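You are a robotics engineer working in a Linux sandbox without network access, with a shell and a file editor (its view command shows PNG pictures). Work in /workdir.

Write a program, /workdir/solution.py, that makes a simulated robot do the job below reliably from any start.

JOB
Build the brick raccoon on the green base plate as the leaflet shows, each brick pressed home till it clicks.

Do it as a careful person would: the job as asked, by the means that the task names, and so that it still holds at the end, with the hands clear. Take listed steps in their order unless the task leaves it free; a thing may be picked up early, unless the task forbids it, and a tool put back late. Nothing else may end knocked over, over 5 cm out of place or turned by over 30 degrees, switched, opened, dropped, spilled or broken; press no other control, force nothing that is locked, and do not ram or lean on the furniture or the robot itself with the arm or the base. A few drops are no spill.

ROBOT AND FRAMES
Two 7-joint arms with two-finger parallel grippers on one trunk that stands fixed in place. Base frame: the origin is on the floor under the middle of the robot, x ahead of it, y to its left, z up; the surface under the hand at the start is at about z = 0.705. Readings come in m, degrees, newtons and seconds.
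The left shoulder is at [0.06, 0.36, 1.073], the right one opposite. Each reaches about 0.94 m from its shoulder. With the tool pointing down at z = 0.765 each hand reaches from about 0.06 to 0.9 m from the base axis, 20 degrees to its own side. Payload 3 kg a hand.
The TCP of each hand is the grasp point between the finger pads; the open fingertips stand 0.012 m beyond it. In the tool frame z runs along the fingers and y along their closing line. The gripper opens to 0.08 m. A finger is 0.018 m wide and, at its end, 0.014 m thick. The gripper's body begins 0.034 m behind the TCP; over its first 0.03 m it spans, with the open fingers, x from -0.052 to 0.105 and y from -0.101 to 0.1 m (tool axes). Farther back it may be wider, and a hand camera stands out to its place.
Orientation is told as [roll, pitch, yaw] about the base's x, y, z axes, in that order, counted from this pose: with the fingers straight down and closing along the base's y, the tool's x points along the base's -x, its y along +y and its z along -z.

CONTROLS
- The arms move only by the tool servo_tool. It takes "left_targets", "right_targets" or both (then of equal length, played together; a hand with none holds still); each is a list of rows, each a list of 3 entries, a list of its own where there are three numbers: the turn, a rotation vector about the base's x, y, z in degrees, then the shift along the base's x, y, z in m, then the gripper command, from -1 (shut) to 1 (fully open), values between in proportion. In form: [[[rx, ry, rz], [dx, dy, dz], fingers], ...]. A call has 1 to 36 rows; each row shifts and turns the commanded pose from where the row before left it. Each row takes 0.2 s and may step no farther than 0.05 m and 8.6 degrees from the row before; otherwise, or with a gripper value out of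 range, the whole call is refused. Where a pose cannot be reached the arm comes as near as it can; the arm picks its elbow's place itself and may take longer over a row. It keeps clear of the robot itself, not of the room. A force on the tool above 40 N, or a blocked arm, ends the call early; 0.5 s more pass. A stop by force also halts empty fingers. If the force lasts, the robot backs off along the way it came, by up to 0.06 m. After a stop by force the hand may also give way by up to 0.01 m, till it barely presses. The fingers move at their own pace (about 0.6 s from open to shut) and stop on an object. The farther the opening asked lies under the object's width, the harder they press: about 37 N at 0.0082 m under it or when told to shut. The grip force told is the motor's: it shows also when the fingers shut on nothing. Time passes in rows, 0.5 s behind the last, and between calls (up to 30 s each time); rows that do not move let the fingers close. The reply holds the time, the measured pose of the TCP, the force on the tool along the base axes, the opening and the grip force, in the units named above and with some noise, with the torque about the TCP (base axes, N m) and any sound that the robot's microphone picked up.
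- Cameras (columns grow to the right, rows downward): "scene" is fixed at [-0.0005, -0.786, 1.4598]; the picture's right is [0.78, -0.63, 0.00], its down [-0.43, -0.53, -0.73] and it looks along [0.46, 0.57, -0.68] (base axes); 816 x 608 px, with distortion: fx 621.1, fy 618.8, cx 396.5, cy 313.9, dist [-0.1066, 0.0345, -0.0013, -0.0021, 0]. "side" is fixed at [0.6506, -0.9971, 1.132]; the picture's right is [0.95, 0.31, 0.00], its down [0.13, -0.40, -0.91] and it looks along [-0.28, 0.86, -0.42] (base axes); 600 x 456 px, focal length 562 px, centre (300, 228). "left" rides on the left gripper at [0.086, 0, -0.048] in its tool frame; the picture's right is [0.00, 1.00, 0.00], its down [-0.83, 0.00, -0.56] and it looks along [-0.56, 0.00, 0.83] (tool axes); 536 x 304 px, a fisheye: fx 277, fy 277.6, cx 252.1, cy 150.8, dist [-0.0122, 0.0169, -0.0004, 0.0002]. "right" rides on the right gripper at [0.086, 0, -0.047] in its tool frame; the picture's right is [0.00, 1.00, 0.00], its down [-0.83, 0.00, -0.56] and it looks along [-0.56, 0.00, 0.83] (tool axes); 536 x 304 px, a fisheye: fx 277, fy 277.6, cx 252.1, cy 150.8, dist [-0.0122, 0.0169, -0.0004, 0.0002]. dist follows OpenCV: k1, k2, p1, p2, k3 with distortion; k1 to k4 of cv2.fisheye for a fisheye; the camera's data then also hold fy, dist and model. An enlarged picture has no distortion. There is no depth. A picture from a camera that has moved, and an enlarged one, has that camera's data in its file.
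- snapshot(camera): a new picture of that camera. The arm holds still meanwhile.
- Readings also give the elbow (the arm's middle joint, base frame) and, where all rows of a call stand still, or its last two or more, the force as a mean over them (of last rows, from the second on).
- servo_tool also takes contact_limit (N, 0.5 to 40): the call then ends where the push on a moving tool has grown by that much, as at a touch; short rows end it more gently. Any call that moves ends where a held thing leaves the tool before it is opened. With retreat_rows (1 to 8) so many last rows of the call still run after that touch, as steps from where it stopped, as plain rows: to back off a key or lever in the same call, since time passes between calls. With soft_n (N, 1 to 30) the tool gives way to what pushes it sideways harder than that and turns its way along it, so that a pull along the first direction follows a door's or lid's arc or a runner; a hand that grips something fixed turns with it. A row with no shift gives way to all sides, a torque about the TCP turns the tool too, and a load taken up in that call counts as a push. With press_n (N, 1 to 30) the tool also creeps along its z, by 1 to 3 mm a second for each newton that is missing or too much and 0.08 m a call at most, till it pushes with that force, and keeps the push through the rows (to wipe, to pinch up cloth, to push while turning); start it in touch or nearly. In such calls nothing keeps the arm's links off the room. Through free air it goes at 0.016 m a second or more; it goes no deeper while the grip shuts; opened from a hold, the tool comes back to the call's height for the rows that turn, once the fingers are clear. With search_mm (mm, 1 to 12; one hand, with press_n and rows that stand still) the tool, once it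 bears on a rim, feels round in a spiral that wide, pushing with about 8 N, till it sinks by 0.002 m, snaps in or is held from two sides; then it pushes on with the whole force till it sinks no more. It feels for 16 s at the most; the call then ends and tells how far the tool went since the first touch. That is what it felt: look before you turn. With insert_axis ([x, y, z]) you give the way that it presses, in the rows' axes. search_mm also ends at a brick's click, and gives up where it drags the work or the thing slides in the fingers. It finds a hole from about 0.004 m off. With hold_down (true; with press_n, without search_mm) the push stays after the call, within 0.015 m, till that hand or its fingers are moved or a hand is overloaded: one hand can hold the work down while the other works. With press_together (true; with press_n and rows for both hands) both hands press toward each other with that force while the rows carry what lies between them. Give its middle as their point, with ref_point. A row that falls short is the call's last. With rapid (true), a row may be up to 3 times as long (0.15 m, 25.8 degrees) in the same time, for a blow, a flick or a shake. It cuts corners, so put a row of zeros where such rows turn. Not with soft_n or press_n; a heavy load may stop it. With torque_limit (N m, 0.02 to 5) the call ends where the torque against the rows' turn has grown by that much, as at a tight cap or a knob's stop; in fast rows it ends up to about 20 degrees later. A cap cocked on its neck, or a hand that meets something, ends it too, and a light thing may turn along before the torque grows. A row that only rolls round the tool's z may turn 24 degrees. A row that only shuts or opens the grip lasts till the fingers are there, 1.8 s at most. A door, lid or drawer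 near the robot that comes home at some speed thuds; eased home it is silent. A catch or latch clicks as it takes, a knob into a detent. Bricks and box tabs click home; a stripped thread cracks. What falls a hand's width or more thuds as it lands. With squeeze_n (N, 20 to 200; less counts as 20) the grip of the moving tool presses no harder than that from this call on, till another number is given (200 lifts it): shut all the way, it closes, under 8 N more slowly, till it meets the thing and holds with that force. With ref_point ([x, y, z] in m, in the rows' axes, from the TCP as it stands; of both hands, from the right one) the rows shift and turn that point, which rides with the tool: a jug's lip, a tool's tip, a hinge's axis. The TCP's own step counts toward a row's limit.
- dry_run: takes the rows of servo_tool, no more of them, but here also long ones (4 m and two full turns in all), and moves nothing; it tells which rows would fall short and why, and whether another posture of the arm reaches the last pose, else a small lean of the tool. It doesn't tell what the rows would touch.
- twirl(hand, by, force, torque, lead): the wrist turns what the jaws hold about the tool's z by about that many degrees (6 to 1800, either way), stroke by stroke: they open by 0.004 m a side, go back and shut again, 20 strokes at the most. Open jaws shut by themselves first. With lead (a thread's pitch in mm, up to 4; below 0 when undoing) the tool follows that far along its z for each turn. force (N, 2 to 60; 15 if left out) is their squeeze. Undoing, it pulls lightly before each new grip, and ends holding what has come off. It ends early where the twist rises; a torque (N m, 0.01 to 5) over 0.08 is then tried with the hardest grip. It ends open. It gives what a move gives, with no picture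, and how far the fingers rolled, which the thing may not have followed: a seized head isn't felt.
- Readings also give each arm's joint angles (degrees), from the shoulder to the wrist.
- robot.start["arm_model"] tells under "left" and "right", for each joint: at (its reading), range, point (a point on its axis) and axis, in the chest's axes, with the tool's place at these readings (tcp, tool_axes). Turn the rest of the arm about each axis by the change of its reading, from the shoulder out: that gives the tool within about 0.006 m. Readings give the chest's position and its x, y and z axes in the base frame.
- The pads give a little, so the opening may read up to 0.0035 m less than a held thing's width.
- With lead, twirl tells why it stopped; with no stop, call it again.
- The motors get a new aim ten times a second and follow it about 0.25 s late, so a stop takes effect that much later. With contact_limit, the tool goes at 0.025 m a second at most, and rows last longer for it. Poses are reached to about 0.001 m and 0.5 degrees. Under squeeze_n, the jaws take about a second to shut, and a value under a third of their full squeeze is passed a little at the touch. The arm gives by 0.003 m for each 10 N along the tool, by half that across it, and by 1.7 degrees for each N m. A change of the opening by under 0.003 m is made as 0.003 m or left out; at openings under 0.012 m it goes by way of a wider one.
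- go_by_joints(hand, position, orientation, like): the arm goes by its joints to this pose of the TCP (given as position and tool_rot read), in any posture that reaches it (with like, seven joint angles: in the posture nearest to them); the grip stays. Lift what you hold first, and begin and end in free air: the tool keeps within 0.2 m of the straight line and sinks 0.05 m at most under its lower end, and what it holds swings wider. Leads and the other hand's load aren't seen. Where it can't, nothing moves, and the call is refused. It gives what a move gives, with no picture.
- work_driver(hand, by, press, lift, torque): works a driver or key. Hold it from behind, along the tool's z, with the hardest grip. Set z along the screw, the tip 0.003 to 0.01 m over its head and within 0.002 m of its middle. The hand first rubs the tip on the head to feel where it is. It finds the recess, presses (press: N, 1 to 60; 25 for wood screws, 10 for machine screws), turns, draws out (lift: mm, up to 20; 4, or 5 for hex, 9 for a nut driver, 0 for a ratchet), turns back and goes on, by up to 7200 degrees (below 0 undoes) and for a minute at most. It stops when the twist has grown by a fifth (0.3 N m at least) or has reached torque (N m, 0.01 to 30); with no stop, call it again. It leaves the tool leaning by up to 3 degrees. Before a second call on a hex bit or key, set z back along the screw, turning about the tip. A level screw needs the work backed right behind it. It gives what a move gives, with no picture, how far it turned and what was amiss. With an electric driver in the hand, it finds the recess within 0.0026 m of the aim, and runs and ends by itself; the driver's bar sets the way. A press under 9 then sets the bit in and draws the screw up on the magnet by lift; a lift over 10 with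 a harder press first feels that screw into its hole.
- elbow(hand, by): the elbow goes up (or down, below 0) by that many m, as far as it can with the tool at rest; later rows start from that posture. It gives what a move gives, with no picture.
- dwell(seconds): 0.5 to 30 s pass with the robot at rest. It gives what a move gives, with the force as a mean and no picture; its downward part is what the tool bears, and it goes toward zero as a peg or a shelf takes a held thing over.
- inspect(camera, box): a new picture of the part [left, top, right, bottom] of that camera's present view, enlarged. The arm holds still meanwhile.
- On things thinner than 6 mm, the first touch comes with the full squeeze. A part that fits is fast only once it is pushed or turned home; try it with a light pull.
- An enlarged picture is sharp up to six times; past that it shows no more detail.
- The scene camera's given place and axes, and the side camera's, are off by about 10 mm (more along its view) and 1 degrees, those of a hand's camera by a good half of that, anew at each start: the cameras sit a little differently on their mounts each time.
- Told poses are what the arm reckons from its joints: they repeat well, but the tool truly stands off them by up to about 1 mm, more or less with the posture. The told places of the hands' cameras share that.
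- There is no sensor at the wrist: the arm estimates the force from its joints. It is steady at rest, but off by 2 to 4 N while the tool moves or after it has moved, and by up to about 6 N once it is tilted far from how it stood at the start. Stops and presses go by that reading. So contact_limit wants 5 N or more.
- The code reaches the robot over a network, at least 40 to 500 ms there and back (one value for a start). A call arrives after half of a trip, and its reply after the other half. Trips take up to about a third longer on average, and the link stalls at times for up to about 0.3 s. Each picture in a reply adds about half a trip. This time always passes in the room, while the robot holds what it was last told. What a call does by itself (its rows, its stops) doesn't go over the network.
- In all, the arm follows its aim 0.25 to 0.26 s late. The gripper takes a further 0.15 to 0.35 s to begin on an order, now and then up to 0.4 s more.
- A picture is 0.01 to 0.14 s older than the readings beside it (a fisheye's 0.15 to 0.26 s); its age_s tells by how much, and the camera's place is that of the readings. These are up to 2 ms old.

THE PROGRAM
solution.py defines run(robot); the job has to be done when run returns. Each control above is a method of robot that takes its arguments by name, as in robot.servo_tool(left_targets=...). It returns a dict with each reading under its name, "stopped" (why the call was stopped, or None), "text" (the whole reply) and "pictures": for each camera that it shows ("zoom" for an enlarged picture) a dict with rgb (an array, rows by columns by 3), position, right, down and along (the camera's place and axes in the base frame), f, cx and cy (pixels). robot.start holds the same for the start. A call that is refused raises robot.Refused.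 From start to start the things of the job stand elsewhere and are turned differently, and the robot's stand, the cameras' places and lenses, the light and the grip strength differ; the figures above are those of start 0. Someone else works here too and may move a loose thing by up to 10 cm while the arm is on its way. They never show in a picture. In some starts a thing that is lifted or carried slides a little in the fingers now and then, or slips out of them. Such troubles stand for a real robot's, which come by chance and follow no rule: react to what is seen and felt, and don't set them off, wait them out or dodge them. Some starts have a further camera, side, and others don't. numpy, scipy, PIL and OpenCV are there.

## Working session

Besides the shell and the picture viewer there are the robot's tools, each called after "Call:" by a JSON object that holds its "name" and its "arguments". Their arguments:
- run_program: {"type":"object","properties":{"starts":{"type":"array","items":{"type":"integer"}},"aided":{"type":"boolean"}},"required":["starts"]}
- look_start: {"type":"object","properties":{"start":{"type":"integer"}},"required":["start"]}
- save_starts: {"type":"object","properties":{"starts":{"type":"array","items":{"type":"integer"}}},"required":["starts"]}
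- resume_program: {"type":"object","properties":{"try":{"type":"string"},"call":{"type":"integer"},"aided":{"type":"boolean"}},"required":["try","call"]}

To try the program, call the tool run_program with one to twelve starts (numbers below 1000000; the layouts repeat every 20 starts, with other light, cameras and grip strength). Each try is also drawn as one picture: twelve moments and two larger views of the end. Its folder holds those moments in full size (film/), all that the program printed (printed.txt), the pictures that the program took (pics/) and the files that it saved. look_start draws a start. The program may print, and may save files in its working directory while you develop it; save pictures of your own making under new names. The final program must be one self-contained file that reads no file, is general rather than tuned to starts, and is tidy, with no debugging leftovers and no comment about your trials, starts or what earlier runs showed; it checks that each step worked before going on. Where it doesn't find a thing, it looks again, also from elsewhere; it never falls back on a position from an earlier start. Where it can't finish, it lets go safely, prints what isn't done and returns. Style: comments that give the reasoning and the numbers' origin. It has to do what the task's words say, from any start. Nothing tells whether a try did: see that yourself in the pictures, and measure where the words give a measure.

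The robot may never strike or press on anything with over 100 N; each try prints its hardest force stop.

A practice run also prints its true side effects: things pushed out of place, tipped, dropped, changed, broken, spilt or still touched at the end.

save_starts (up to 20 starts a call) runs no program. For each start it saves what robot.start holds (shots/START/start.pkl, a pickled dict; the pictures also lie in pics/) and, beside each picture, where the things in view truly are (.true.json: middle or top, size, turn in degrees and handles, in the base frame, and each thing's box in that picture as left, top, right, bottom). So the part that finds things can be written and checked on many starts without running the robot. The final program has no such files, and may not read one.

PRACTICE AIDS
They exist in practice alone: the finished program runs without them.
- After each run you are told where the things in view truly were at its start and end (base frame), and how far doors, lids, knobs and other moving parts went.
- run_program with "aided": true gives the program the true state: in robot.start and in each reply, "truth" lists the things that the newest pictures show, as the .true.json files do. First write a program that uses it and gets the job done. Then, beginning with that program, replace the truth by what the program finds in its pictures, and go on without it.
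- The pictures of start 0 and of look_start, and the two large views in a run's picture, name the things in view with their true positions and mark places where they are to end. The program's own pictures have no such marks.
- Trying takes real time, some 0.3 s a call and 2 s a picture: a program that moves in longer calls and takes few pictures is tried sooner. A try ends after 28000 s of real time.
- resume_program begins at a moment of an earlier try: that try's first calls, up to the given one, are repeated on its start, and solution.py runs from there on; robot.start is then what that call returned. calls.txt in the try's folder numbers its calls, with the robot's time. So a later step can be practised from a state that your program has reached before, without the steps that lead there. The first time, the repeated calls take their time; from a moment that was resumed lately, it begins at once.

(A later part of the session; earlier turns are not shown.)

```bash
cd /workdir && cat src/50_plan.py
```

```text
TIP = 12 * MM           # the fingertips stand so far beyond the TCP
HOVER = 30 * MM         # a brick this far over its seat clears the studs of its neighbours by 6 mm
RELEASE = 7 * MM        # the fingers open by this much to let go


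@functools.lru_cache(None)
def hand_points(opening):
    """Points on the hand's underside, in the tool frame. The sizes are from pictures of one hand taken by the other."""
    half = opening / 2
    patches = [(-0.0095, 0.0095, sign * half, sign * (half + 0.0155), TIP, 0.005) for sign in (1, -1)]        # pads
    patches += [(-0.011, 0.011, sign * half, sign * (half + 0.027), -0.012, 0.011) for sign in (1, -1)]      # knuckles
    patches += [(-0.03, 0.03, -0.102, 0.102, -0.034, 0.02),         # housing
                (-0.052, 0.105, -0.022, 0.022, -0.036, 0.022),      # camera, and the plug on the other side
                (-0.055, 0.055, -0.06, 0.06, -0.1, 0.03)]           # wrist
    return np.array([(x, y, z) for x0, x1, y0, y1, z, step in patches
                     for x in np.linspace(x0, x1, int(np.ceil(abs(x1 - x0) / step)) + 1)
                     for y in np.linspace(y0, y1, int(np.ceil(abs(y1 - y0) / step)) + 1)])


# A way to hold a brick: the TCP's pose in the brick's frame. Only a firm grip is fit to press with.
Grip = collections.namedtuple("Grip", "pose width cost firm")


def upright_grips(shape):
    """Fingertips 7.5 mm over a brick's underside pass the studs it is pressed onto. At 10.8 mm they pass the rim
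    beside a brick in a tray, at 15.8 mm beside one on the table. A slope's low lip takes them at 2.5 mm."""
    grips = []
    for quarter in range(4):
        along, across = SHAPES[shape].high[[quarter % 2, 1 - quarter % 2]]
        lipped = shape == "slope" and quarter % 2
        offsets = np.arange(-int(along / (6 * MM)), int(along / (6 * MM)) + 1) * 5 * MM
        for tips, offset in itertools.product([2.5 * MM] if lipped else [7.5 * MM, 10.8 * MM, 15.8 * MM], offsets):
            T = pose(yaw=90 * quarter) @ tool_pose((offset, 0, tips + TIP))
            on_roof = shape == "slope" and not lipped and T[0, 3] > (12 * MM - tips) * 1.3 + 5 * MM
            if across < 0.03 and not on_roof:
                cost = abs(tips - 7.5 * MM) / (3 * MM) + abs(offset) / (8 * MM)
                grips.append(Grip(T, round(2 * (across + BEVEL), 4), cost, offset == 0 and 7 * MM < tips < 11 * MM))
    return sorted(grips, key=lambda grip: grip.cost)


GRIPS = {shape: upright_grips(shape) for shape in QUARTERS}
FIRM_GRIPS = {shape: [grip for grip in grips if grip.firm] for shape, grips in GRIPS.items()}


@functools.lru_cache(None)
def stray_grips(shape):
    """Grips from all sides, for a fallen brick: across each of its axes that the fingers span, 10 degrees apart.

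    The pads hold 6 mm beyond the TCP, on faces that lie opposite each other, and the brick stays 6 mm off the housing.
    """
    solid, grips = SHAPES[shape], []
    half, low, high = solid.high - solid.middle, solid.hull.min(0), solid.hull.max(0)
    for closing in np.eye(3)[high - low < 0.06]:
        for pinch in solid.middle + lattice(*half * (1 - closing), step=5 * MM):
            if (solid.outside(pinch + np.outer([0, 1, -1], closing * (half - MM))) > [-4 * MM, 0, 0]).any():
                continue
            between = pinch + closing * ((low + high) / 2 - pinch)
            for angle, y in itertools.product(range(0, 360, 10), (closing, -closing)):
                z = turn(closing, angle) @ np.roll(closing, 1)
                T = pose(between - 6 * MM * z, np.array([np.cross(y, z), y, z]).T)
                if carry(inverse(T), solid.hull)[:, 2].min() > -0.028:
                    width = round(closing @ (high - low) + 2 * BEVEL, 4)
                    grips.append(Grip(T, width, 2 * norm((pinch - solid.middle) / half), False))
    return grips


# How many more moves it takes to stand a brick up from each of its faces, in the order of the solid's normals.
# A move turns it a quarter round the fingers' closing line, and the fingers don't span a 2x6 lengthwise.
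MOVES_LEFT = {"2x2": (0, 1, 2, 1, 1, 1), "2x3": (0, 1, 2, 1, 1, 1), "2x6": (0, 1, 2, 1, 2, 2), "slope": (0, 2, 2, 2, 1, 1, 1)}
# The hand may pitch from 45 degrees with its camera down to 55 with it up; beyond that the wrist's joints end.
PITCHES = np.arange(-45, 56, 5)

# A way to lay a held brick down: the moves that are left then, the hand's pitch and its TCP's height over the floor.
Laying = collections.namedtuple("Laying", "cost left pitch height")


def within_lean(tool):
    """Whether the hand's pitch is within PITCHES and its closing line within 30 degrees of level."""
    return -0.71 < tool[2, 0] < 0.82 and abs(tool[2, 1]) < 0.5 and tool[2, 2] < -0.57


def laying(shape, grip):
    """The best laying from this grip. It has to work with 10 degrees more or less too, and the less fall the better."""
    solid, angles = SHAPES[shape], np.radians(PITCHES + np.array([[0], [-10], [10]]))
    downs = np.stack([-np.sin(angles), 0 * angles, np.cos(angles)], -1) @ grip.pose[:3, :3].T
    faces, down = solid.face_under(downs), downs[0]
    left = np.array(MOVES_LEFT[shape])[faces].max(0)
    hand = carry(grip.pose, hand_points(grip.width + RELEASE))
    floor = np.maximum((solid.hull @ down.T).max(0), (hand @ down.T).max(0) + 4 * MM)
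    fall = floor - solid.offsets[faces[0]] - (down - solid.normals[faces[0]]) @ solid.centre
    costs = 20 * left + fall / (1.5 * MM) + np.abs(PITCHES) / 30
    best = costs.argmin()
    return Laying(costs[best], left[best], PITCHES[best], floor[best] - down[best] @ grip.pose[:3, 3])


@functools.lru_cache(None)
def turning_grips(shape, face):
    """The best grips with which a brick that lies flat on this face can be brought nearer to upright."""
    solid, grips = SHAPES[shape], []
    lying = solid.settled(pose(axes=Rotation.align_vectors([-UP], [solid.normals[face]])[0].as_matrix()), 0.0)
    for grip in stray_grips(shape):
        tool = lying @ grip.pose
        if within_lean(tool) and carry(tool, hand_points(grip.width))[:, 2].min() > 2 * MM:
            way = laying(shape, grip)
            if way.left < MOVES_LEFT[shape][face]:
                grips.append(grip._replace(cost=grip.cost + way.cost - 20 * way.left))
    return sorted(grips, key=lambda grip: grip.cost)[:12]


class Move:
    """An arm takes a brick by a grip and brings it to `goal`: its slot, or (slot None) a free spot."""

    def __init__(self, arm, brick, grip, opening, cost, goal=None, slot=None):
        self.arm, self.brick, self.grip, self.opening = arm, brick, grip, opening
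        self.cost, self.goal, self.slot = cost, goal, slot

    def to(self, goal, cost, slot=None):
        return Move(self.arm, self.brick, self.grip, self.opening, self.cost + cost, goal, slot)


def cheapest(moves):
    return min(moves, key=lambda move: move.cost, default=None)


class Planner:
    """Chooses the brick, the arm and the grip. Costs count about one for each millimetre of room that is lacking."""

    def __init__(self, scene, arms):
        self.scene, self.arms = scene, arms

    def strain(self, arm, tool, points):
        """What speaks against this pose: a stretched arm, a wound-up wrist, the leaflet or toys near the hand."""
        near = clearance(points, self.scene.clutter)
        return (max(0.0, 0.04 - arm.slack(tool)) / 0.01 + max(0.0, abs(arm.twist(tool)) - 110) / 20
                + 3 * max(0.0, -arm.sign * tool[1, 3]) + max(0.0, 0.01 - near) / (1.5 * MM))

    def gets_to(self, arm, tool, boxes):
        """Whether the arm reaches the pose, and with the hand leaning, its wrist stays clear too."""
        return within_lean(tool) and arm.reaches(tool) and not (
            leans(tool) and clearance(arm.spine(tool), np.vstack([boxes, self.scene.clutter])) < 0.06)

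    def holds(self, brick, boxes, grips=None):
        """The moves that get hold of a brick among the boxes, by any grip or by one of those given."""
        if grips is None:
            grips = stray_grips(brick.shape) if brick.stray else GRIPS[brick.shape]
        near = boxes[level_gaps(brick.middle[None], boxes)[0] < 0.17]
        near = np.vstack([near, self.scene.floors()]) if brick.stray else near
        for grip in grips:
            tool = brick.pose @ grip.pose
            arms = [arm for arm in self.arms if self.gets_to(arm, tool, boxes)]
            if not arms:
                continue
            # The fingers open as far as leaves equal room inside and outside of them.
            room, opening = max((min(gap, clearance(carry(tool, hand_points(grip.width + 2 * gap)), near)), grip.width + 2 * gap)
                                for gap in (2 * MM, 3 * MM, 4.5 * MM))
            if room > 1.3 * MM:
                for arm in arms:
                    strain = self.strain(arm, tool, carry(tool, hand_points(opening)))
                    yield Move(arm, brick, grip, opening, grip.cost + max(0.0, 3.3 - room / MM) * 2 + strain)

    def landing(self, move, goal, boxes):
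        """The cost of letting go of the move's brick at this pose, or None if the hand can't get there."""
        tool = goal @ move.grip.pose
        if not self.gets_to(move.arm, tool, boxes):
            return None
        points = carry(tool, hand_points(move.grip.width + RELEASE))
        return self.strain(move.arm, tool, points) if clearance(points, boxes) > 1.5 * MM else None

    def others(self, *bricks):
        return [other for other in self.scene.loose if other not in bricks]

    def seatings(self, move, slot, boxes):
        """The ways in which a held brick goes into the slot."""
        for quarter in range(0, 4, QUARTERS[slot.shape]):
            goal = self.scene.plate @ slot.pose @ pose(yaw=90 * quarter)
            cost = self.landing(move, goal, boxes)
            if cost is not None:
                yield move.to(goal, cost, slot)

    def direct(self, brick, slot, boxes):
        return cheapest(seating for move in self.holds(brick, boxes, FIRM_GRIPS[brick.shape]) for seating in self.seatings(move, slot, boxes))

    def spots(self, radius, near, boxes):
        """Places with so much room, nearest first. All lie between the trays' outer corners, so on the table."""
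        scene = self.scene
        corners = [carry(T, lattice(1, 1, step=1) * np.append(TRAY_HALF, 0)) for T in scene.trays]
        corners = np.vstack(corners + [brick.middle for brick in scene.loose] + [near, scene.plate[:3, 3]])
        outline = cv2.convexHull(corners[:, :2].astype(np.float32))
        grid = level_grid(scene.plate[:3, 3], (0.3, 0.6), 0.015, scene.table).reshape(-1, 3)
        grid = grid[level_gaps(grid, np.vstack([boxes, scene.clutter])).min(1) > radius]
        grid = [spot for spot in grid if cv2.pointPolygonTest(outline, (spot[0], spot[1]), True) > 0.02]
        return sorted((np.append(spot[:2], scene.floor_at(spot)) for spot in grid), key=lambda spot: norm(spot - near))

    def shift(self, brick, serves, moves=None):
        """A move that sets the brick down where `serves(brick there, boxes)` holds."""
        if brick.stray:
            return self.rescue(brick)
        boxes = self.scene.boxes(self.others(brick))
        moves = sorted(self.holds(brick, boxes) if moves is None else moves, key=lambda move: move.cost)
        moves = [move for arm in self.arms for move in [m for m in moves if m.arm is arm][:4]]
        spots = self.spots(norm(brick.solid.high[:2]) + 12 * MM, 0.5 * (brick.middle + self.scene.plate[:3, 3]), boxes)
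        best, tried = None, []
        for spot in spots if moves else []:
            if any(norm(spot - other) < 0.04 for other in tried):
                continue
            tried.append(spot)
            for yaw in (0, 45, -45, 90, -90, 135, -135, 180):
                there = Brick(brick.shape, pose(spot, yaw=yaw_of(brick.pose) + yaw), 1, 0, 0)
                costs = [self.landing(move, there.pose, boxes) for move in moves]
                move = cheapest(m.to(there.pose, c + abs(yaw) / 180 + len(tried) / 4) for m, c in zip(moves, costs) if c is not None)
                if move and (best is None or move.cost < best.cost):
                    after = serves(there, boxes)
                    if after and (best is None or move.cost + after.cost < best.cost):
                        best = move.to(move.goal, after.cost)
            if best and best.cost < min(move.cost for move in moves) + len(tried) / 4 + 1.5:
                break
        return best

    def roomy_spots(self, brick, boxes):
        """Some free places with their costs; a leaning hand wants 0.11 m of room round it."""
        spots, chosen = np.array(self.spots(0.035, brick.middle, boxes)).reshape(-1, 3), []
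        rooms = level_gaps(spots, np.vstack([boxes, self.scene.clutter])).min(1)
        costs = (0.11 - rooms).clip(0) / 0.02 + np.linalg.norm(spots - brick.middle, axis=1) / 0.15
        for index in costs.argsort():
            if len(chosen) < 20 and all(norm(spots[index] - spot) > 0.04 for _, spot in chosen):
                chosen.append((costs[index], spots[index]))
        return chosen

    def sequel(self, brick, goal, boxes):
        """The next hold on a fallen brick once it has been let go at the goal, or None."""
        there = Brick(brick.shape, brick.solid.settled(goal, self.scene.floor_at(goal[:3, 3])), 1, 0, 0)
        face = int(brick.solid.face_under(-goal[2, :3]))
        there.stray = face > 0
        if level_gaps(carry(there.pose, there.solid.hull), boxes).min() < 0.012:
            return None
        return cheapest(self.holds(there, boxes, turning_grips(brick.shape, face) if there.stray else FIRM_GRIPS[brick.shape]))

    def rescue(self, brick):
        """A move that lays a fallen brick on a roomy spot, as near to upright as the hand can turn it."""
        boxes, kinds = self.scene.boxes(self.others(brick)), collections.defaultdict(list)
        for move in self.holds(brick, boxes):
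            way = laying(brick.shape, move.grip)
            lean = np.degrees(np.arccos(-(brick.pose @ move.grip.pose)[2, 2].clip(-1, 1)))
            # A little chance in the cost keeps a try that has failed from being made the same way again.
            kinds[move.arm, way.left].append((move.to(None, way.cost + lean / 30 + CHANCE.random()), way))
        # To carry it off without turning it is of use only where the hand has no room to lean.
        fewest = min((left for _, left in kinds), default=0)
        choices = [choice for (_, left), kind in kinds.items() if left == fewest
                   for choice in sorted(kind, key=lambda choice: choice[0].cost)[:5]]
        options = []
        for (move, way), (cost, spot), lift, yaw in itertools.product(choices, self.roomy_spots(brick, boxes),
                                                                      (0, 0.012), range(0, 360, 30)):
            goal = pose(spot + (way.height + lift) * UP, yaw=yaw) @ tool_pose((0, 0, 0), 0, way.pitch) @ inverse(move.grip.pose)
            options.append(move.to(goal, cost + lift / (1.5 * MM)))
        ground, best = np.vstack([boxes, self.scene.floors()]), None
        for option in sorted(options, key=lambda option: option.cost):
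            if best and best.cost < option.cost + 3:
                break
            strain = self.landing(option, option.goal, ground)
            after = strain is not None and self.sequel(brick, option.goal, boxes)
            if after:
                best = cheapest(filter(None, (best, option.to(option.goal, strain + after.cost / 3))))
        return best

    def stays_handy(self, brick, boxes):
        """A hold that the brick will still offer beside the finished raccoon."""
        finished = np.vstack([boxes, self.scene.boxes([], RACCOON)])
        return cheapest(self.holds(brick, finished, FIRM_GRIPS[brick.shape]))

    def free_up(self, bricks, serves):
        """A move that sets one of the bricks down where it serves, or else takes a neighbour out of its way."""
        move = cheapest(filter(None, (self.shift(brick, serves) for brick in bricks)))
        pairs = [(brick, other) for brick in bricks for other in self.others(brick) if norm(other.middle - brick.middle) < 0.11]
        pairs.sort(key=lambda pair: (not any(self.holds(pair[0], self.scene.boxes(self.others(*pair)))),
                                     norm(pair[0].middle - pair[1].middle)))
        for brick, other in pairs:
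            apart = 0.11 * brick.stray
            move = move or self.shift(other, lambda there, boxes: norm(there.middle - brick.middle) > apart
                                      and self.stays_handy(there, boxes))
        return move

    def next_move(self, slot):
        """The next move toward filling the slot, or None."""
        scene = self.scene
        # A fallen brick may lie in the way or on the building, so it is seen to first.
        move = self.free_up([brick for brick in scene.loose if brick.stray], self.stays_handy)
        if move:
            return move
        standing = [brick for brick in scene.loose if not brick.stray]
        bricks = [brick for brick in standing if (brick.colour, brick.shape) == (slot.colour, slot.shape)]
        directs = [move for move in (self.direct(brick, slot, scene.boxes(self.others(brick))) for brick in bricks) if move]
        # Once the building has grown by this brick, the hand may not get down beside it any more.
        now, grown = scene.boxes([]), scene.boxes([], scene.built + [slot])
        for brick in standing:
            if norm(brick.middle - scene.plate[:3, 3]) < 0.2 and any(self.holds(brick, now)) and not any(self.holds(brick, grown)):
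                move = cheapest(move for move in directs if move.brick is brick) or self.free_up([brick], self.stays_handy)
                if move:
                    return move
        # Bricks near the plate go first for the same reason.
        move = min(directs, key=lambda move: move.cost + 10 * min(norm(move.brick.middle - scene.plate[:3, 3]), 0.25), default=None)
        if move and move.cost < 12:
            return move
        detour = self.free_up(bricks, lambda there, boxes: self.direct(there, slot, boxes))
        return detour if detour and (move is None or detour.cost + 6 < move.cost) else move

    def thumb(self, slot, offset, active):
        """The arm and the pose in which its shut fingertips stand on a built brick's studs, or None."""
        studs = self.scene.plate @ slot.pose @ pose(slot.solid.studs.mean(0) + [offset, 0, 0])
        boxes, choices = self.scene.boxes(), []
        for quarter, arm in itertools.product(range(4), self.arms):
            tool = studs @ tool_pose((0, 0, TIP + MM), 90 * quarter)      # by touch, they reach 1 mm farther
            points = carry(tool, hand_points(SHUT))
            if arm.reaches(tool) and clearance(points + 2 * MM * UP, boxes) > 2.5 * MM:
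                turning = abs(arm.twist(tool) - arm.twist(arm.tool)) / 180
                choices.append((self.strain(arm, tool, points) + turning + 2 * (arm is not active), arm, tool))
        return min(choices, key=lambda choice: choice[0])[1:] if choices else None

    def face(self):
        """The plate looks the same turned half round; build the way round that is easier on the arms."""
        def effort(plate):
            tools = [[plate @ slot.pose @ pose(yaw=-yaw_of(slot.pose) + half) @ GRIPS["2x2"][0].pose for half in (0, 180)]
                     for slot in RACCOON]
            return sum(min(self.strain(arm, tool, carry(tool, hand_points(0.04))) + 10 * (not arm.reaches(tool)) for tool in pair)
                       for pair in tools for arm in self.arms)
        self.scene.plate = min((self.scene.plate, self.scene.plate @ pose(yaw=180)), key=effort)

    def route(self, arm, goal, load):
        """Poses of a way to the goal that keeps as low as the things on the table allow.

        load: points of what the hand holds, in the tool frame. The hand turns on the way, or before it sets out,
        or short of the goal, whichever keeps it lowest.
        """
        scene, start = self.scene, arm.aim
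        points = np.vstack([hand_points(round(max(arm.width, arm.opening), 3)), load])
        boxes = scene.boxes()
        short = pose(unit((arm.shoulder - goal[:3, 3]) * [1, 1, 0]) * 0.07) @ goal
        ways = []
        for stops in ([goal], [pose(start[:3, 3], goal[:3, :3]), goal], [short, goal]):
            way = [start]
            for stop in stops:
                way += arm.between(way[-1], stop, 0.035)
            heights = []
            for T in way:
                hand = carry(T, points)
                # With a leaning hand this high, the wrist passes over everything.
                lacking = [scene.table + (0.2 if leans(T) else 0.035) - hand[:, 2].min(), 0.0]
                for group, beside, over in ((boxes, 0.02, 5 * MM), (scene.clutter, 0.0, 0.0)):
                    lacking.append(np.where(level_gaps(hand, group) < beside, group[:, 5] + over - hand[:, 2:], 0).max(initial=0))
                heights.append(T[2, 3] + max(lacking))
            count = np.arange(len(way))
            heights = (np.array(heights) - 0.03 * (np.abs(count - count[:, None]) - 1).clip(0)).max(1)
            ways.append((heights.max() + 0.002 * len(way), [pose(np.append(T[:2, 3], z), T[:3, :3]) for T, z in zip(way, heights)]))
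        way = min(ways, key=lambda item: item[0])[1]
        return arm.between(start, way[0], 0.035) + way[1:] + arm.between(way[-1], goal, 0.035)
```

```bash
cd /workdir && cat src/10_geometry.py src/12_raccoon.py src/24_bricks.py; cat dev/dbg.py dev/e_slip.py dev/res.py dev/ed.py dev/ss.sh
```

```text
import collections
import contextlib
import functools
import itertools
import re

import cv2
import numpy as np
from scipy.optimize import least_squares, linear_sum_assignment
from scipy.spatial.transform import Rotation

MM = 0.001
UP = np.array([0.0, 0.0, 1.0])
CHANCE = np.random.default_rng(0)

# Sizes of the bricks, measured in enlarged pictures against the 16 mm stud pitch.
PITCH = 16 * MM
HEIGHT = 19.2 * MM
PLATE_HEIGHT = 6.4 * MM
STUD_HEIGHT = 4.2 * MM
STUD_RADIUS = 4.6 * MM
HOLE_RADIUS = 2.85 * MM
SLOPE_LIP = 6.7 * MM
PLAY = 0.1 * MM         # each wall stands so far inside its grid line
BEVEL = 0.1 * MM        # and the edges that show lie this much further in


def turn(axis, degrees):
    """Rotation matrix about a unit axis."""
    return cv2.Rodrigues(np.asarray(axis, float) * np.radians(degrees))[0]


def pose(place=(0, 0, 0), axes=None, yaw=0.0):
    """4 x 4 pose from a place and either its axes or a turn about the vertical."""
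    T = np.eye(4)
    T[:3, :3] = turn(UP, yaw) if axes is None else axes
    T[:3, 3] = place
    return T


def inverse(T):
    return pose(-T[:3, :3].T @ T[:3, 3], T[:3, :3].T)


def carry(T, points):
    """Points of a frame, told in the frame's parent."""
    return np.asarray(points, float) @ T[:3, :3].T + T[:3, 3]


def turn_vector(R):
    """Rotation vector in degrees."""
    return Rotation.from_matrix(R).as_rotvec(degrees=True)


def blend(A, B, share):
    """The pose that lies this share of the way from A to B."""
    return pose(A[:3, 3] + share * (B - A)[:3, 3], turn(turn_vector(B[:3, :3] @ A[:3, :3].T), share) @ A[:3, :3])


def norm(v):
    return float(np.linalg.norm(v))


def unit(v):
    return v / np.maximum(np.linalg.norm(v, axis=-1, keepdims=True), 1e-12)


def yaw_of(T):
    return float(np.degrees(np.arctan2(T[1, 0], T[0, 0])))


def wrap(angle, period=360.0):
    return (angle + period / 2) % period - period / 2


class Solid:
    """A convex prism (an x-z outline drawn out along y) with studs on top."""

    def __init__(self, outline, y_from, y_to, studs=()):
        n = len(outline)
        self.corners = np.array([(x, y, z) for y in (y_from, y_to) for x, z in outline])
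        sides = np.roll(outline, -1, 0) - np.array(outline)
        normals = unit(np.array([(dz, 0, -dx) for dx, dz in sides]))
        self.normals = np.vstack([normals, [(0, -1, 0), (0, 1, 0)]])
        self.offsets = (self.corners @ self.normals.T).max(0)
        # Each edge: its two corners and the two faces that meet there.
        self.edges = [(i + k * n, (i + 1) % n + k * n, i, n + k) for k in (0, 1) for i in range(n)]
        self.edges += [(i, i + n, i, (i - 1) % n) for i in range(n)]
        self.studs = np.array(studs, float).reshape(-1, 3)
        self.low, self.high = self.corners.min(0), self.corners.max(0)
        self.middle = (self.low + self.high) / 2
        self.centre = self.corners.mean(0)      # within 1 mm of the centre of mass
        ring = STUD_RADIUS * np.array([(np.cos(a), np.sin(a), 0) for a in np.arange(8) * np.pi / 4])
        self.hull = np.vstack([self.corners] + [stud + ring for stud in self.studs])

    def outside(self, points):
        """How far points (own frame) lie beyond the nearest face, studs apart; below 0 inside."""
        return (points @ self.normals.T - self.offsets).max(1)

    def face_under(self, down):
        """The face that it settles on when let go with this direction (own frame) down: the one under its centre."""
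        return (down @ self.normals.T / (self.offsets - self.normals @ self.centre)).argmax(-1)

    def settled(self, T, floor):
        """Its pose once it has tipped from T onto that face."""
        normal = T[:3, :3] @ self.normals[self.face_under(-T[2, :3])]
        R = turn(unit(np.cross(UP, normal)), np.degrees(np.arccos(np.clip(-normal[2], -1, 1)))) @ T[:3, :3]
        place = carry(T, self.centre) - R @ self.centre
        return pose(np.append(place[:2], floor - (self.hull @ R[2]).min()), R)

    def hides(self, points, eye, margin):
        """Which points (own frame) the solid, grown by margin, hides from the eye."""
        rays = eye - points
        gap = self.offsets + margin - points @ self.normals.T
        rate = rays @ self.normals.T
        at = gap / np.where(np.abs(rate) < 1e-12, 1e-12, rate)
        enter = np.where(rate <= -1e-12, at, 0).max(1).clip(0)
        hidden = enter < np.where(rate > -1e-12, at, 1).min(1)
        if len(self.studs):
            top = self.studs[0, 2] - 0.2 * MM
            rise = np.where(np.abs(rays[:, 2]) < 1e-9, 1e-9, rays[:, 2])
            ends = np.sort([(top - STUD_HEIGHT - points[:, 2]) / rise, (top - points[:, 2]) / rise], 0).clip(0, 1)
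            apart = self.studs[None, :, :2] - points[:, None, :2]
            flat = rays[:, None, :2]
            at = (apart * flat).sum(2) / np.maximum((flat ** 2).sum(2), 1e-12)
            at = at.clip(ends[0][:, None], ends[1][:, None])
            near = ((apart - at[..., None] * flat) ** 2).sum(2) < (STUD_RADIUS + 0.7 * MM) ** 2
            hidden |= near.any(1) & (ends[1] > ends[0])
        return hidden


def block(low, high):
    return Solid([(low[0], low[2]), (high[0], low[2]), (high[0], high[2]), (low[0], high[2])], low[1], high[1])


def brick_solid(length, width, height=HEIGHT, sloped=False):
    """A brick with its origin in the middle of its underside; a slope falls toward +x."""
    a, b = (n * PITCH / 2 - PLAY - BEVEL for n in (length, width))
    roof = [(a, SLOPE_LIP), (0, height - BEVEL)] if sloped else [(a, height - BEVEL)]
    studs = [((i - (length - 1) / 2) * PITCH, (j - (width - 1) / 2) * PITCH, height + STUD_HEIGHT)
             for i in range(1 if sloped else length) for j in range(width)]
    return Solid([(-a, BEVEL), (a, BEVEL)] + roof + [(-a, height - BEVEL)], -b, b, studs)


SHAPES = {"2x2": brick_solid(2, 2), "2x3": brick_solid(3, 2), "2x6": brick_solid(6, 2),
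          "slope": brick_solid(2, 2, sloped=True), "plate": brick_solid(10, 6, PLATE_HEIGHT)}


class Slot:
    """Where the leaflet puts a brick, in the plate's frame: x along the plate, y to the back."""

    def __init__(self, step, colour, shape, x, y=0, yaw=0):
        self.step, self.colour, self.shape, self.solid = step, colour, shape, SHAPES[shape]
        self.pose = pose((x * PITCH, y * PITCH, PLATE_HEIGHT + (step - 2) * HEIGHT), yaw=yaw)

    def seats(self):
        """The studs that the brick sits on, in its own frame."""
        studs = np.vstack([SHAPES["plate"].studs] + [carry(other.pose, other.solid.studs) for other in RACCOON])
        studs = carry(inverse(self.pose), studs)
        return studs[((studs > self.solid.low) & (studs < self.solid.high)).all(1)]

    def __str__(self):
        return f"step {self.step}: {self.colour} {self.shape} at stud {self.pose[0, 3] / PITCH:+.0f}"


# The leaflet's steps 2 to 9, a layer each (step 1 is the bare plate). Places are in studs from the plate's
# middle. Within a step the middle brick goes first, so that none has to be fitted in between two others.
RACCOON = [Slot(*row) for row in (
    (2, "black", "2x3", -3, -0.5, 90), (2, "black", "2x3", 1, -0.5, 90), (2, "grey", "2x2", 4),
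    (3, "grey", "2x6", -1), (3, "black", "2x2", 4),
    (4, "white", "2x2", -1), (4, "grey", "2x2", -3), (4, "grey", "2x2", 1), (4, "grey", "2x2", 4),
    (5, "white", "2x2", -1), (5, "grey", "slope", -3, 0, 180), (5, "grey", "slope", 1), (5, "black", "slope", 4),
    (6, "white", "2x6", -1),
    (7, "grey", "2x2", -1), (7, "black", "2x2", -3), (7, "black", "2x2", 1),
    (8, "grey", "2x6", -1),
    (9, "black", "slope", -3), (9, "black", "slope", 1, 0, 180))]


# How many quarter turns about the vertical look different, for each shape.
QUARTERS = {"2x2": 1, "2x3": 2, "2x6": 2, "slope": 4}
# Brightness against the wood beside them: black reads about 0.25, grey 0.73 and white 1.2.
SHADES = {"black": 0.25, "grey": 0.73, "white": 1.2}


class Colours:
    """A view's pixels sorted into bare wood, plate green and the neutral tones of the bricks.

    All is judged against the wood in the same picture, which takes out the camera's cast and exposure.
    """

    def __init__(self, view):
        self.view = view
        r, g, b = cv2.GaussianBlur(view.rgb, (0, 0), 1.2).transpose(2, 0, 1) + 4
        warm, tint = np.log(r / b), np.log(g / np.sqrt(r * b))
        self.green = (g > 1.35 * r) & (g > 1.2 * b)
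        # Wood is 0.35 to 0.75 warm and 0.1 to 0.2 tinted; a neutral brick is about 0.5 less warm than it.
        likely = (warm > 0.3) & (warm < 0.9) & (tint > 0.03) & (tint < 0.3) & (g > 30)
        cooler = warm - (np.median(warm[likely]) if likely.any() else 0.55)
        wood = (np.abs(cooler) < 0.24) & (tint > 0) & (tint < 0.32)
        self.brightness = g
        self.level = self.spread(g, wood & (g > 0.6 * self.spread(g, wood)))
        dark = g < 0.4 * self.level
        self.wood = wood & ~dark
        self.neutral = ((cooler < -0.24) & (cooler > -0.85) | dark) & (np.abs(tint - 0.05) < 0.17) & ~self.green

    @staticmethod
    def spread(image, known):
        """The image's mean over the known pixels round about, within some tenth of the picture."""
        small = [cv2.resize(a.astype(np.float32), (32, 32), interpolation=cv2.INTER_AREA) for a in (image * known, known)]
        total, share = (cv2.GaussianBlur(a, (0, 0), 2.5) + 0.01 * a.mean() + 1e-6 for a in small)
        return cv2.resize(total / share, image.shape[::-1])

    def at(self, image, points):
        """An image's values at the pixels of these points."""
        return self.view.sample(image.astype(np.float32), self.view.project(points)[:, None])[:, 0]

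    def shade(self, shape, T):
        """Brightness of an upright brick against the wood, taken between its studs; a slope's roof may glare."""
        solid = SHAPES[shape]
        top = lattice(solid.high[0] - 2 * MM, solid.high[1] - 2 * MM, step=2 * MM) + HEIGHT * UP
        apart = np.linalg.norm(top[:, None, :2] - solid.studs[None, :, :2], axis=2).min(1)
        top = carry(T, top[(apart > STUD_RADIUS + MM) & (apart < 0.7 * PITCH) & (top[:, 0] < solid.studs[:, 0].max() + 7 * MM)])
        return float(np.median(self.at(self.brightness, top) / self.at(self.level, top)))


def silhouette(view, solid, T, margin=0.0, upper=False):
    """Mask of the pixels that a solid covers, grown by the margin; with `upper`, less its sides.

    The sides are lit by the table, so they can have the very colour of the wood.
    """
    points = carry(T, solid.hull)
    points = points[points[:, 2] > points[:, 2].min() + 5 * MM] if upper else points
    mask = np.zeros(view.rgb.shape[:2], np.uint8)
    cv2.fillConvexPoly(mask, cv2.convexHull(view.project(points).clip(-9000, 9000).round().astype(np.int32)), 1)
    reach = int(round(abs(margin) / view.pixel_size(points.mean(0))))
    disc = cv2.getStructuringElement(cv2.MORPH_ELLIPSE, (2 * reach + 1,) * 2)
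    return (cv2.dilate if margin > 0 else cv2.erode)(mask, disc) > 0


class Brick:
    """A loose brick as seen. `grain` is a pixel's size on it in the best picture, `shades` its brightness in each."""

    stray = False       # whether it has fallen, and lies on its side or top or on something else

    def __init__(self, shape, T, quality, grain, shade):
        self.shape, self.solid, self.pose = shape, SHAPES[shape], T
        self.quality, self.grain, self.shades = quality, grain, [shade]
        self.colour = None

    @property
    def middle(self):
        return carry(self.pose, self.solid.middle)

    @property
    def part(self):
        return self.solid, self.pose

    def unlikeness(self, colour):
        """Glare from the lamps only ever adds brightness, so the darkest sighting counts."""
        return abs(np.sqrt(min(self.shades)) - np.sqrt(SHADES[colour]))

    def overlaps(self, other):
        return any((np.abs(carry(inverse(a.pose), b.middle) - a.solid.middle) < a.solid.high - a.solid.middle + 4 * MM).all()
                   for a, b in ((self, other), (other, self)))


def guess_bricks(maps, seed, floor_at, span, blockers):
    """The likeliest shapes and poses of an upright brick that covers the seed and is at most `span` long."""
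    guesses = []
    for shape, quarters in QUARTERS.items():
        half = SHAPES[shape].high
        if 2 * half[0] > max(span + 10 * MM, 2 * PITCH):
            continue
        step = 3 if shape == "2x6" else 6       # so that no corner is more than 1.3 mm off the nearest try
        shifts = lattice(half[0] - 3 * MM, half[1] - 3 * MM)
        found = []
        for yaw in range(0, 90 * quarters, step):
            start = pose(np.append(seed[:2], floor_at(seed)), yaw=yaw)
            found += maps.best(MODELS[shape], [start], shifts @ start[:3, :3].T, 1, blockers)
        guesses += [(rating, shape, T) for rating, T in sorted(found, key=lambda item: -item[0])[:quarters + 1]]
    top = max(rating for rating, _, _ in guesses)
    return [(shape, pose((T[0, 3], T[1, 3], floor_at(T[:3, 3])), T[:3, :3]))
            for rating, shape, T in guesses if rating > max(top - 0.12, 0.45)]


def weigh(colours, shape, start, blockers):
    """Fit a guess. Returns the evidence for it and the brick, or None if the picture doesn't bear it out.

    The evidence is a sum over the edge points, so a long brick wins over a short one that matches one end of it.
    """
    view = colours.view
    fit = fit_model(MODELS[shape], start, [view], [3 * MM, 3 * MM, 0.7 * MM, 0.3, 0.3, 4], reach=2 * MM, blockers=blockers)
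    inside = silhouette(view, SHAPES[shape], fit.pose, -1.5 * MM, upper=True)
    if len(fit.support) < 30 or not inside.any():
        return None
    filled = 1 - colours.wood[inside].mean()
    if fit.quality < 0.5 or filled < 0.75 or fit.of(fit.stud >= 0) < 0.45:
        return None
    level = pose(fit.pose[:3, 3], yaw=yaw_of(fit.pose))
    brick = Brick(shape, level, fit.quality, view.pixel_size(level[:3, 3]), colours.shade(shape, level))
    return (fit.support - 0.5).sum() * filled ** 2, brick


def find_bricks(colours, floor_at, wanted, blockers, known):
    """The upright bricks that a view shows whole, and the middles of the other brick-coloured patches.

    floor_at gives the height of what lies under a point, wanted tells where to search, and the known bricks
    are tried first where they were.
    """
    view = colours.view
    level = floor_at(view.eye)
    size = view.pixel_size(view.on_level(np.array(view.rgb.shape[:2]) / 2, level))
    neutral = cv2.morphologyEx(colours.neutral.astype(np.uint8), cv2.MORPH_CLOSE, np.ones((int(3 * MM / size) | 1,) * 2))
    for solid, T in blockers:
        neutral[silhouette(view, solid, T, 2 * MM)] = 0
    pixels = np.stack(np.meshgrid(*(np.arange(n) for n in neutral.shape[::-1])), -1)
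    labels = cv2.connectedComponents(neutral)[1]
    left = neutral * wanted(view.on_level(pixels, level + HEIGHT))
    found, patches, blockers, maps = [], [], list(blockers), None
    for _ in range(40):
        depth = cv2.distanceTransform(np.pad(left, 1), cv2.DIST_L2, 3)[1:-1, 1:-1]
        row, column = np.unravel_index(depth.argmax(), depth.shape)
        seed = view.on_level([column, row], level + 0.7 * HEIGHT)
        if depth.max() * view.pixel_size(seed) < 6 * MM:
            break
        cv2.circle(left, (int(column), int(row)), int(depth.max() + 2), 0, -1)
        maps = maps or EdgeMaps(view, seed)
        patch = pixels[labels == labels[row, column]]
        span = box_round(view.on_level(patch, seed[2]))[1] if view.shows(patch, 1).all() else np.inf
        guesses = [(other.shape, other.pose) for other in known if silhouette(view, other.solid, other.pose)[row, column]]
        weighed = [weigh(colours, *guess, blockers) for guess in guesses + guess_bricks(maps, seed, floor_at, span, blockers)]
        brick = max(filter(None, weighed), key=lambda item: item[0], default=(0, None))[1]
        if brick and brick.quality > 0.66:
            blockers.append(brick.part)
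            left[silhouette(view, brick.solid, brick.pose, 2 * MM)] = 0
        if brick and view.shows(view.project(carry(brick.pose, brick.solid.hull)), 6).all():
            found.append(brick)
        else:
            patches.append(seed)
    bricks = []
    for brick in sorted(found, key=lambda brick: -brick.quality):
        if not any(brick.overlaps(other) for other in bricks):
            bricks.append(brick)
    return bricks, patches


# ---- development only
import pickle,time,traceback
np.set_printoptions(precision=4,suppress=True,linewidth=200)
_LOG=open('log.txt','w'); _N=[0,0.0]; _REC=[]
def log(*a):
    print('[%d %.0fs]'%tuple(_N),*a,file=_LOG,flush=True)
def _p(T): return '(%.4f %.4f %.4f y%.1f)'%(*T[:3,3],yaw_of(T))
def _extra(r): return ' | '.join(l for l in r['text'].split('\n') if not l.startswith(('left_','right_','chest','time','left joints','right joints','picture','truth')) and l.strip())[:420]
class Spy:
    def __init__(s,robot): s.r=robot; s.start=robot.start; s.Refused=robot.Refused
    def __getattr__(s,name):
        def call(**k):
            r=getattr(s.r,name)(**k); _N[0]+=1; _N[1]=r.get('time',_N[1])
            if name=='servo_tool':
                side='left' if 'left_targets' in k else 'right'; o={a:b for a,b in k.items() if 'targets' not in a}; e=_extra(r)
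                if e and e!='heard: click' and not e.startswith('stops so far') or '|' in e: log('  servo',side,len(k[side+'_targets']),o,'pos',r[side+'_position'],'F',r[side+'_ft_force'],'w',r[side+'_grip_width'],e)
            elif name!='inspect' or 'heard' in r['text']: log('  ',name,k,[int(a) for a in r.get(k.get('hand','')+'_joint angles',[])],r.get(k.get('hand','')+'_position'),_extra(r))
            return r
        return call
def _wrap(cls,name,after):
    f=getattr(cls,name) if cls else globals()[name]
    def g(*a,**k):
        t=time.process_time(); r=f(*a,**k); after(r,time.process_time()-t,*a,**k); return r
    if cls: setattr(cls,name,g)
    else: globals()[name]=g
def _rel(T): return '%s mm rot %s'%((T[:3,3]*1000).round(2),turn_vector(T[:3,:3]).round(2))
_wrap(Builder,'calibrate',lambda r,t,s,arm: log('cal',arm.side,_rel(arm.correction),_p(s.scene.plate)))
_wrap(Builder,'survey',lambda r,t,s: log('survey',len(s.scene.loose),'missing',s.scene.missing(),'trays',[_p(T) for T in s.scene.trays],'plate',_p(s.scene.plate),'cpu %.0f'%t))
_wrap(Planner,'next_move',lambda m,t,s,slot: log('PLAN',slot,'->',m and (m.arm.side,m.brick.colour,m.brick.shape,_p(m.brick.pose),'grip',(m.grip.pose[:3,3]*1000).round(1).tolist(),'open %.0f'%(m.opening*1000),'cost %.1f'%m.cost,'slot' if m.slot else 'SHIFT '+_p(m.goal)),'cpu %.1f'%t))
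_wrap(Scene,'notice',lambda r,t,s,*a: log('  notice',[(b.colour,b.shape,round(b.quality,2),round(b.shades[0],2)) for b in r[0]],'patches',len(r[1]),'missing',s.missing(),'cpu %.1f'%t))
_wrap(Scene,'track',lambda f,t,s,*a,**k: log('  track',k,f and ('q %.2f'%f.quality,_p(f.pose),'tilt',turn_vector(f.pose[:3,:3]@turn(UP,-yaw_of(f.pose)))[:2].round(2).tolist(),'last %.2f'%f.of(f.part==len(s.built))),'cpu %.1f'%t))
_wrap(None,'held_pose',lambda f,t,view,arm,shape,exp,bl: log('  held q %.2f'%f.quality,_rel(inverse(arm.tool)@f.pose@inverse(exp)@arm.tool),'cpu %.1f'%t))
_wrap(Builder,'pick',lambda r,t,s,m: log('  pick',r,'w',m.arm.width))
_TR=[]
def _pr(r,t,s,arm,tool,*a,**k):
    log('  PRESS',r.clicked,'taken' if r.taken else 'BLOCKED',s.held and s.held.shape,'at (%.1f %.1f)'%tuple(carry(inverse(tool),r.touch)[:2]*1000),' '.join('%.1f|%.0f'%((T-tool)[2,3]*1000,F[2]) for T,F in _TR),'drift (%.1f %.1f)'%tuple((inverse(tool)@arm.tool)[:2,3]*1000))
_wrap(Builder,'press',_pr)
_wrap(Builder,'thumb',lambda r,t,s,slot: log('  THUMB',slot,r))
_wrap(Builder,'finish',lambda r,t,s,*a: log('  finish',r,'joined',s.link.joined,'built',len(s.scene.built),'' if r and s.link.joined==len(s.scene.built) else 'DOUBT'))
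_wrap(Builder,'firm_up',lambda r,t,s,*a: log('FIRM done',s.link.joined,len(s.scene.built)))
_wrap(Builder,'put_aside',lambda r,t,s,*a: log('REGRIP put aside'))
_wrap(Builder,'take_aim',lambda r,t,s,*a: s.hanging and log('  HANGING'))
_wrap(Builder,'lost',lambda r,t,s,*a: log('LOST handled'))
_wrap(Builder,'search',lambda r,t,s,*a: log('SEARCH done, missing',s.scene.missing()))
_wrap(Builder,'find_building',lambda r,t,s,*a: log('FOUND building',_p(s.scene.plate)))
_wrap(Scene,'find_fallen',lambda r,t,s,sights,point: log('STUDY',point.round(3),[(b.colour,b.shape,round(b.quality,2),b.middle.round(4).tolist(),'down',(-b.pose[2,:3]).round(2).tolist(),'STRAY' if b.stray else 'stands') for b in r],'missing',s.missing(),'cpu %.0f'%t))
def _pit(m,T): return 'p%.0f r%.0f tw%.0f'%(np.degrees(np.arcsin(T[2,0])),np.degrees(np.arcsin(T[2,1])),m.arm.twist(T))
_wrap(Planner,'rescue',lambda m,t,s,b: log('  RESCUE',m and (m.arm.side,'w%.0f/%.0f'%(m.grip.width*1000,m.opening*1000),_pit(m,b.pose@m.grip.pose),_pit(m,m.goal@m.grip.pose),'down',(-m.goal[2,:3]).round(2).tolist(),m.goal[:3,3].round(3).tolist(),'cost %.1f'%m.cost),'cpu %.0f'%t))
_run=run
def run(robot):
    try: _run(Spy(robot))
    except Exception:
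        log(traceback.format_exc()); print(traceback.format_exc()[-600:])
def _dump(b):
    sc=b.scene
    def br(x): return x and dict(x.__dict__,solid=None)
    arms=[{k:(dict(v,rgb=np.zeros(v['rgb'].shape[:2]+(0,))) if k=='lens' else v) for k,v in a.__dict__.items() if k not in('link','reply')} for a in b.arms]
    extra={k:v for k,v in b.__dict__.items() if k not in ('robot','arms','active','scene','planner','held','fresh') and isinstance(v,(int,float,bool,np.ndarray,str))}
    pickle.dump(dict(arms=arms,replies=[{k:v for k,v in a.reply.items() if k!='pictures'} for a in b.arms],active=b.active and b.active.side,held=br(b.held),extra=extra,
        scene=dict(plate=sc.plate,table=sc.table,trays=sc.trays,clutter=sc.clutter),loose=[br(x) for x in sc.loose],built=[RACCOON.index(s) for s in sc.built]),open('state_%d.pkl'%_N[0],'wb'))
def _restore(robot,d):
    b=object.__new__(Builder); b.link=Link(robot) if robot else None; b.arms=[]
    def br(x):
        if not x: return None
        o=object.__new__(Brick); o.__dict__.update(x); o.solid=SHAPES[o.shape]; return o
    for a,r in zip(d['arms'],d['replies']):
        o=object.__new__(Arm); o.__dict__.update(a); o.link=b.link; o.reply=r; b.arms.append(o)
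    b.active={a.side:a for a in b.arms}.get(d['active']); b.held=br(d['held']); b.fresh=[]; b.__dict__.update(d['extra'])
    sc=b.scene=Scene(d['scene']['plate']); sc.__dict__.update(d['scene']); sc.loose=[br(x) for x in d['loose']]
    sc.count_built(len(d['built'])); b.move=None; b.hanging=False
    if b.link: b.link.sounds['click']=len(d['built'])
    b.planner=Planner(sc,b.arms); return b
def _before(cls,name,pre):
    f=getattr(cls,name)
    def g(*a,**k): pre(*a,**k); return f(*a,**k)
    setattr(cls,name,g)
_before(Builder,'fill',lambda s,slot: (_dump(s),log('== FILL',slot)))
_VLOG=open('verbose.txt','w')
_before(Builder,'press',lambda *a,**k: _TR.clear())
def _fl(r,t,s,poses,**k):
    _TR.append((s.tool,s.force))
    print('[%d %.0fs]'%tuple(_N),s.side,len(poses),k,'tool',(s.tool[:3,3]*1000).round(2),'aim-tool',((s.aim-s.tool)[:3,3]*1000).round(2),turn_vector(s.aim[:3,:3]@s.tool[:3,:3].T).round(2),'F',s.force,'w',s.width,r,'J',s.link.joined,file=_VLOG,flush=True)
_wrap(Arm,'follow',_fl)
_rng=None; _place=Builder.place; _dropped=set()
def place(b,move):
    global _rng
    sc,arm=b.scene,move.arm
    _rng=_rng or np.random.default_rng(int(abs(sc.plate[0,3])*1e7))
    if move.slot in _dropped or _rng.random()>0.5: return _place(b,move)
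    _dropped.add(move.slot)
    share=_rng.choice([_rng.uniform(0.1,1),1.0]); target=arm.tool[:3,3]+share*(move.goal-arm.tool)[:3,3]+np.append(_rng.normal(size=2)*0.008,0)
    tilt=_rng.choice([0,25,45,60],p=[.3,.3,.3,.1]); lean=_rng.normal(size=2); lean*=tilt/norm(lean)
    tool=arm.drawn_in(tool_pose(target+0.03*UP,arm.bearing(target)-45*arm.sign+_rng.uniform(-90,90),np.clip(lean[0],-40,55),lean[1]*0.6))
    pts=np.vstack([hand_points(0.06),b.load()])
    while clearance(carry(tool,pts),np.vstack([sc.boxes(),sc.clutter]))<0.012 or carry(tool,pts)[:,2].min()<sc.table+0.03 or clearance(arm.spine(tool),np.vstack([sc.boxes(),sc.clutter]))<0.06: tool=pose(0.005*UP)@tool
    b.travel(arm,tool); arm.go(arm.aim,opening=0.06,rest=3)
    log('DROP',move.slot,'share %.2f tilt %d'%(share,tilt),tool[:3,3].round(3))
    b.lost(move); return False
Builder.place=place
# usage: res.py RUN CALL [experiment.py]  -> solution.py that resumes from the saved state
import sys,base64,glob,zlib
run,call=sys.argv[1:3]
src=''.join(open(f).read() for f in sorted(glob.glob('/workdir/src/*.py')))+open('/workdir/dev/dbg.py').read()
blob=base64.b64encode(zlib.compress(open('/workdir/runs/%s/state_%s.pkl'%(run,call),'rb').read())).decode()
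src+='''
import base64,zlib
_STATE=pickle.loads(zlib.decompress(base64.b64decode("%s")))
_N[0]=%s
def experiment(b): b.build()
'''%(blob,call)
if len(sys.argv)>3: src+=open(sys.argv[3]).read()
src+='''
def run(robot):
    try: experiment(_restore(Spy(robot),_STATE))
    except Exception:
        log(traceback.format_exc()); print(traceback.format_exc()[-600:])
'''
open('/workdir/solution.py','w').write(src)
def sub(path,a,b,count=1):
    t=open(path).read(); assert a in t,(path,a[:60]); open(path,'w').write(t.replace(a,b,count))
def between(path,a,b,new):
    t=open(path).read(); i=t.index(a); j=t.index(b,i) if b else len(t); open(path,'w').write(t[:i]+new+t[j:])
A='/workdir/src/40_arm.py'; P='/workdir/src/50_plan.py'; B='/workdir/src/60_build.py'; S='/workdir/src/30_scene.py'; D='/workdir/dev/dbg.py'
#!/bin/bash
grep -h "DROP\|STUDY\|RESCUE\|pick False\|stopped\|Error\|Stuck\|FIRM\|DOUBT\|REGRIP\|fall short\|SHIFT.*[^r]$" /workdir/runs/$1/log.txt | grep -v "PLAN.*'grip'.*xx" | sed -e 's/ cpu [0-9.]*//' -e "s/[',]//g" -e 's/  */ /g' | grep -v "^.[0-9]* [0-9]*s. PLAN" | cut -c1-${2:-170}
```

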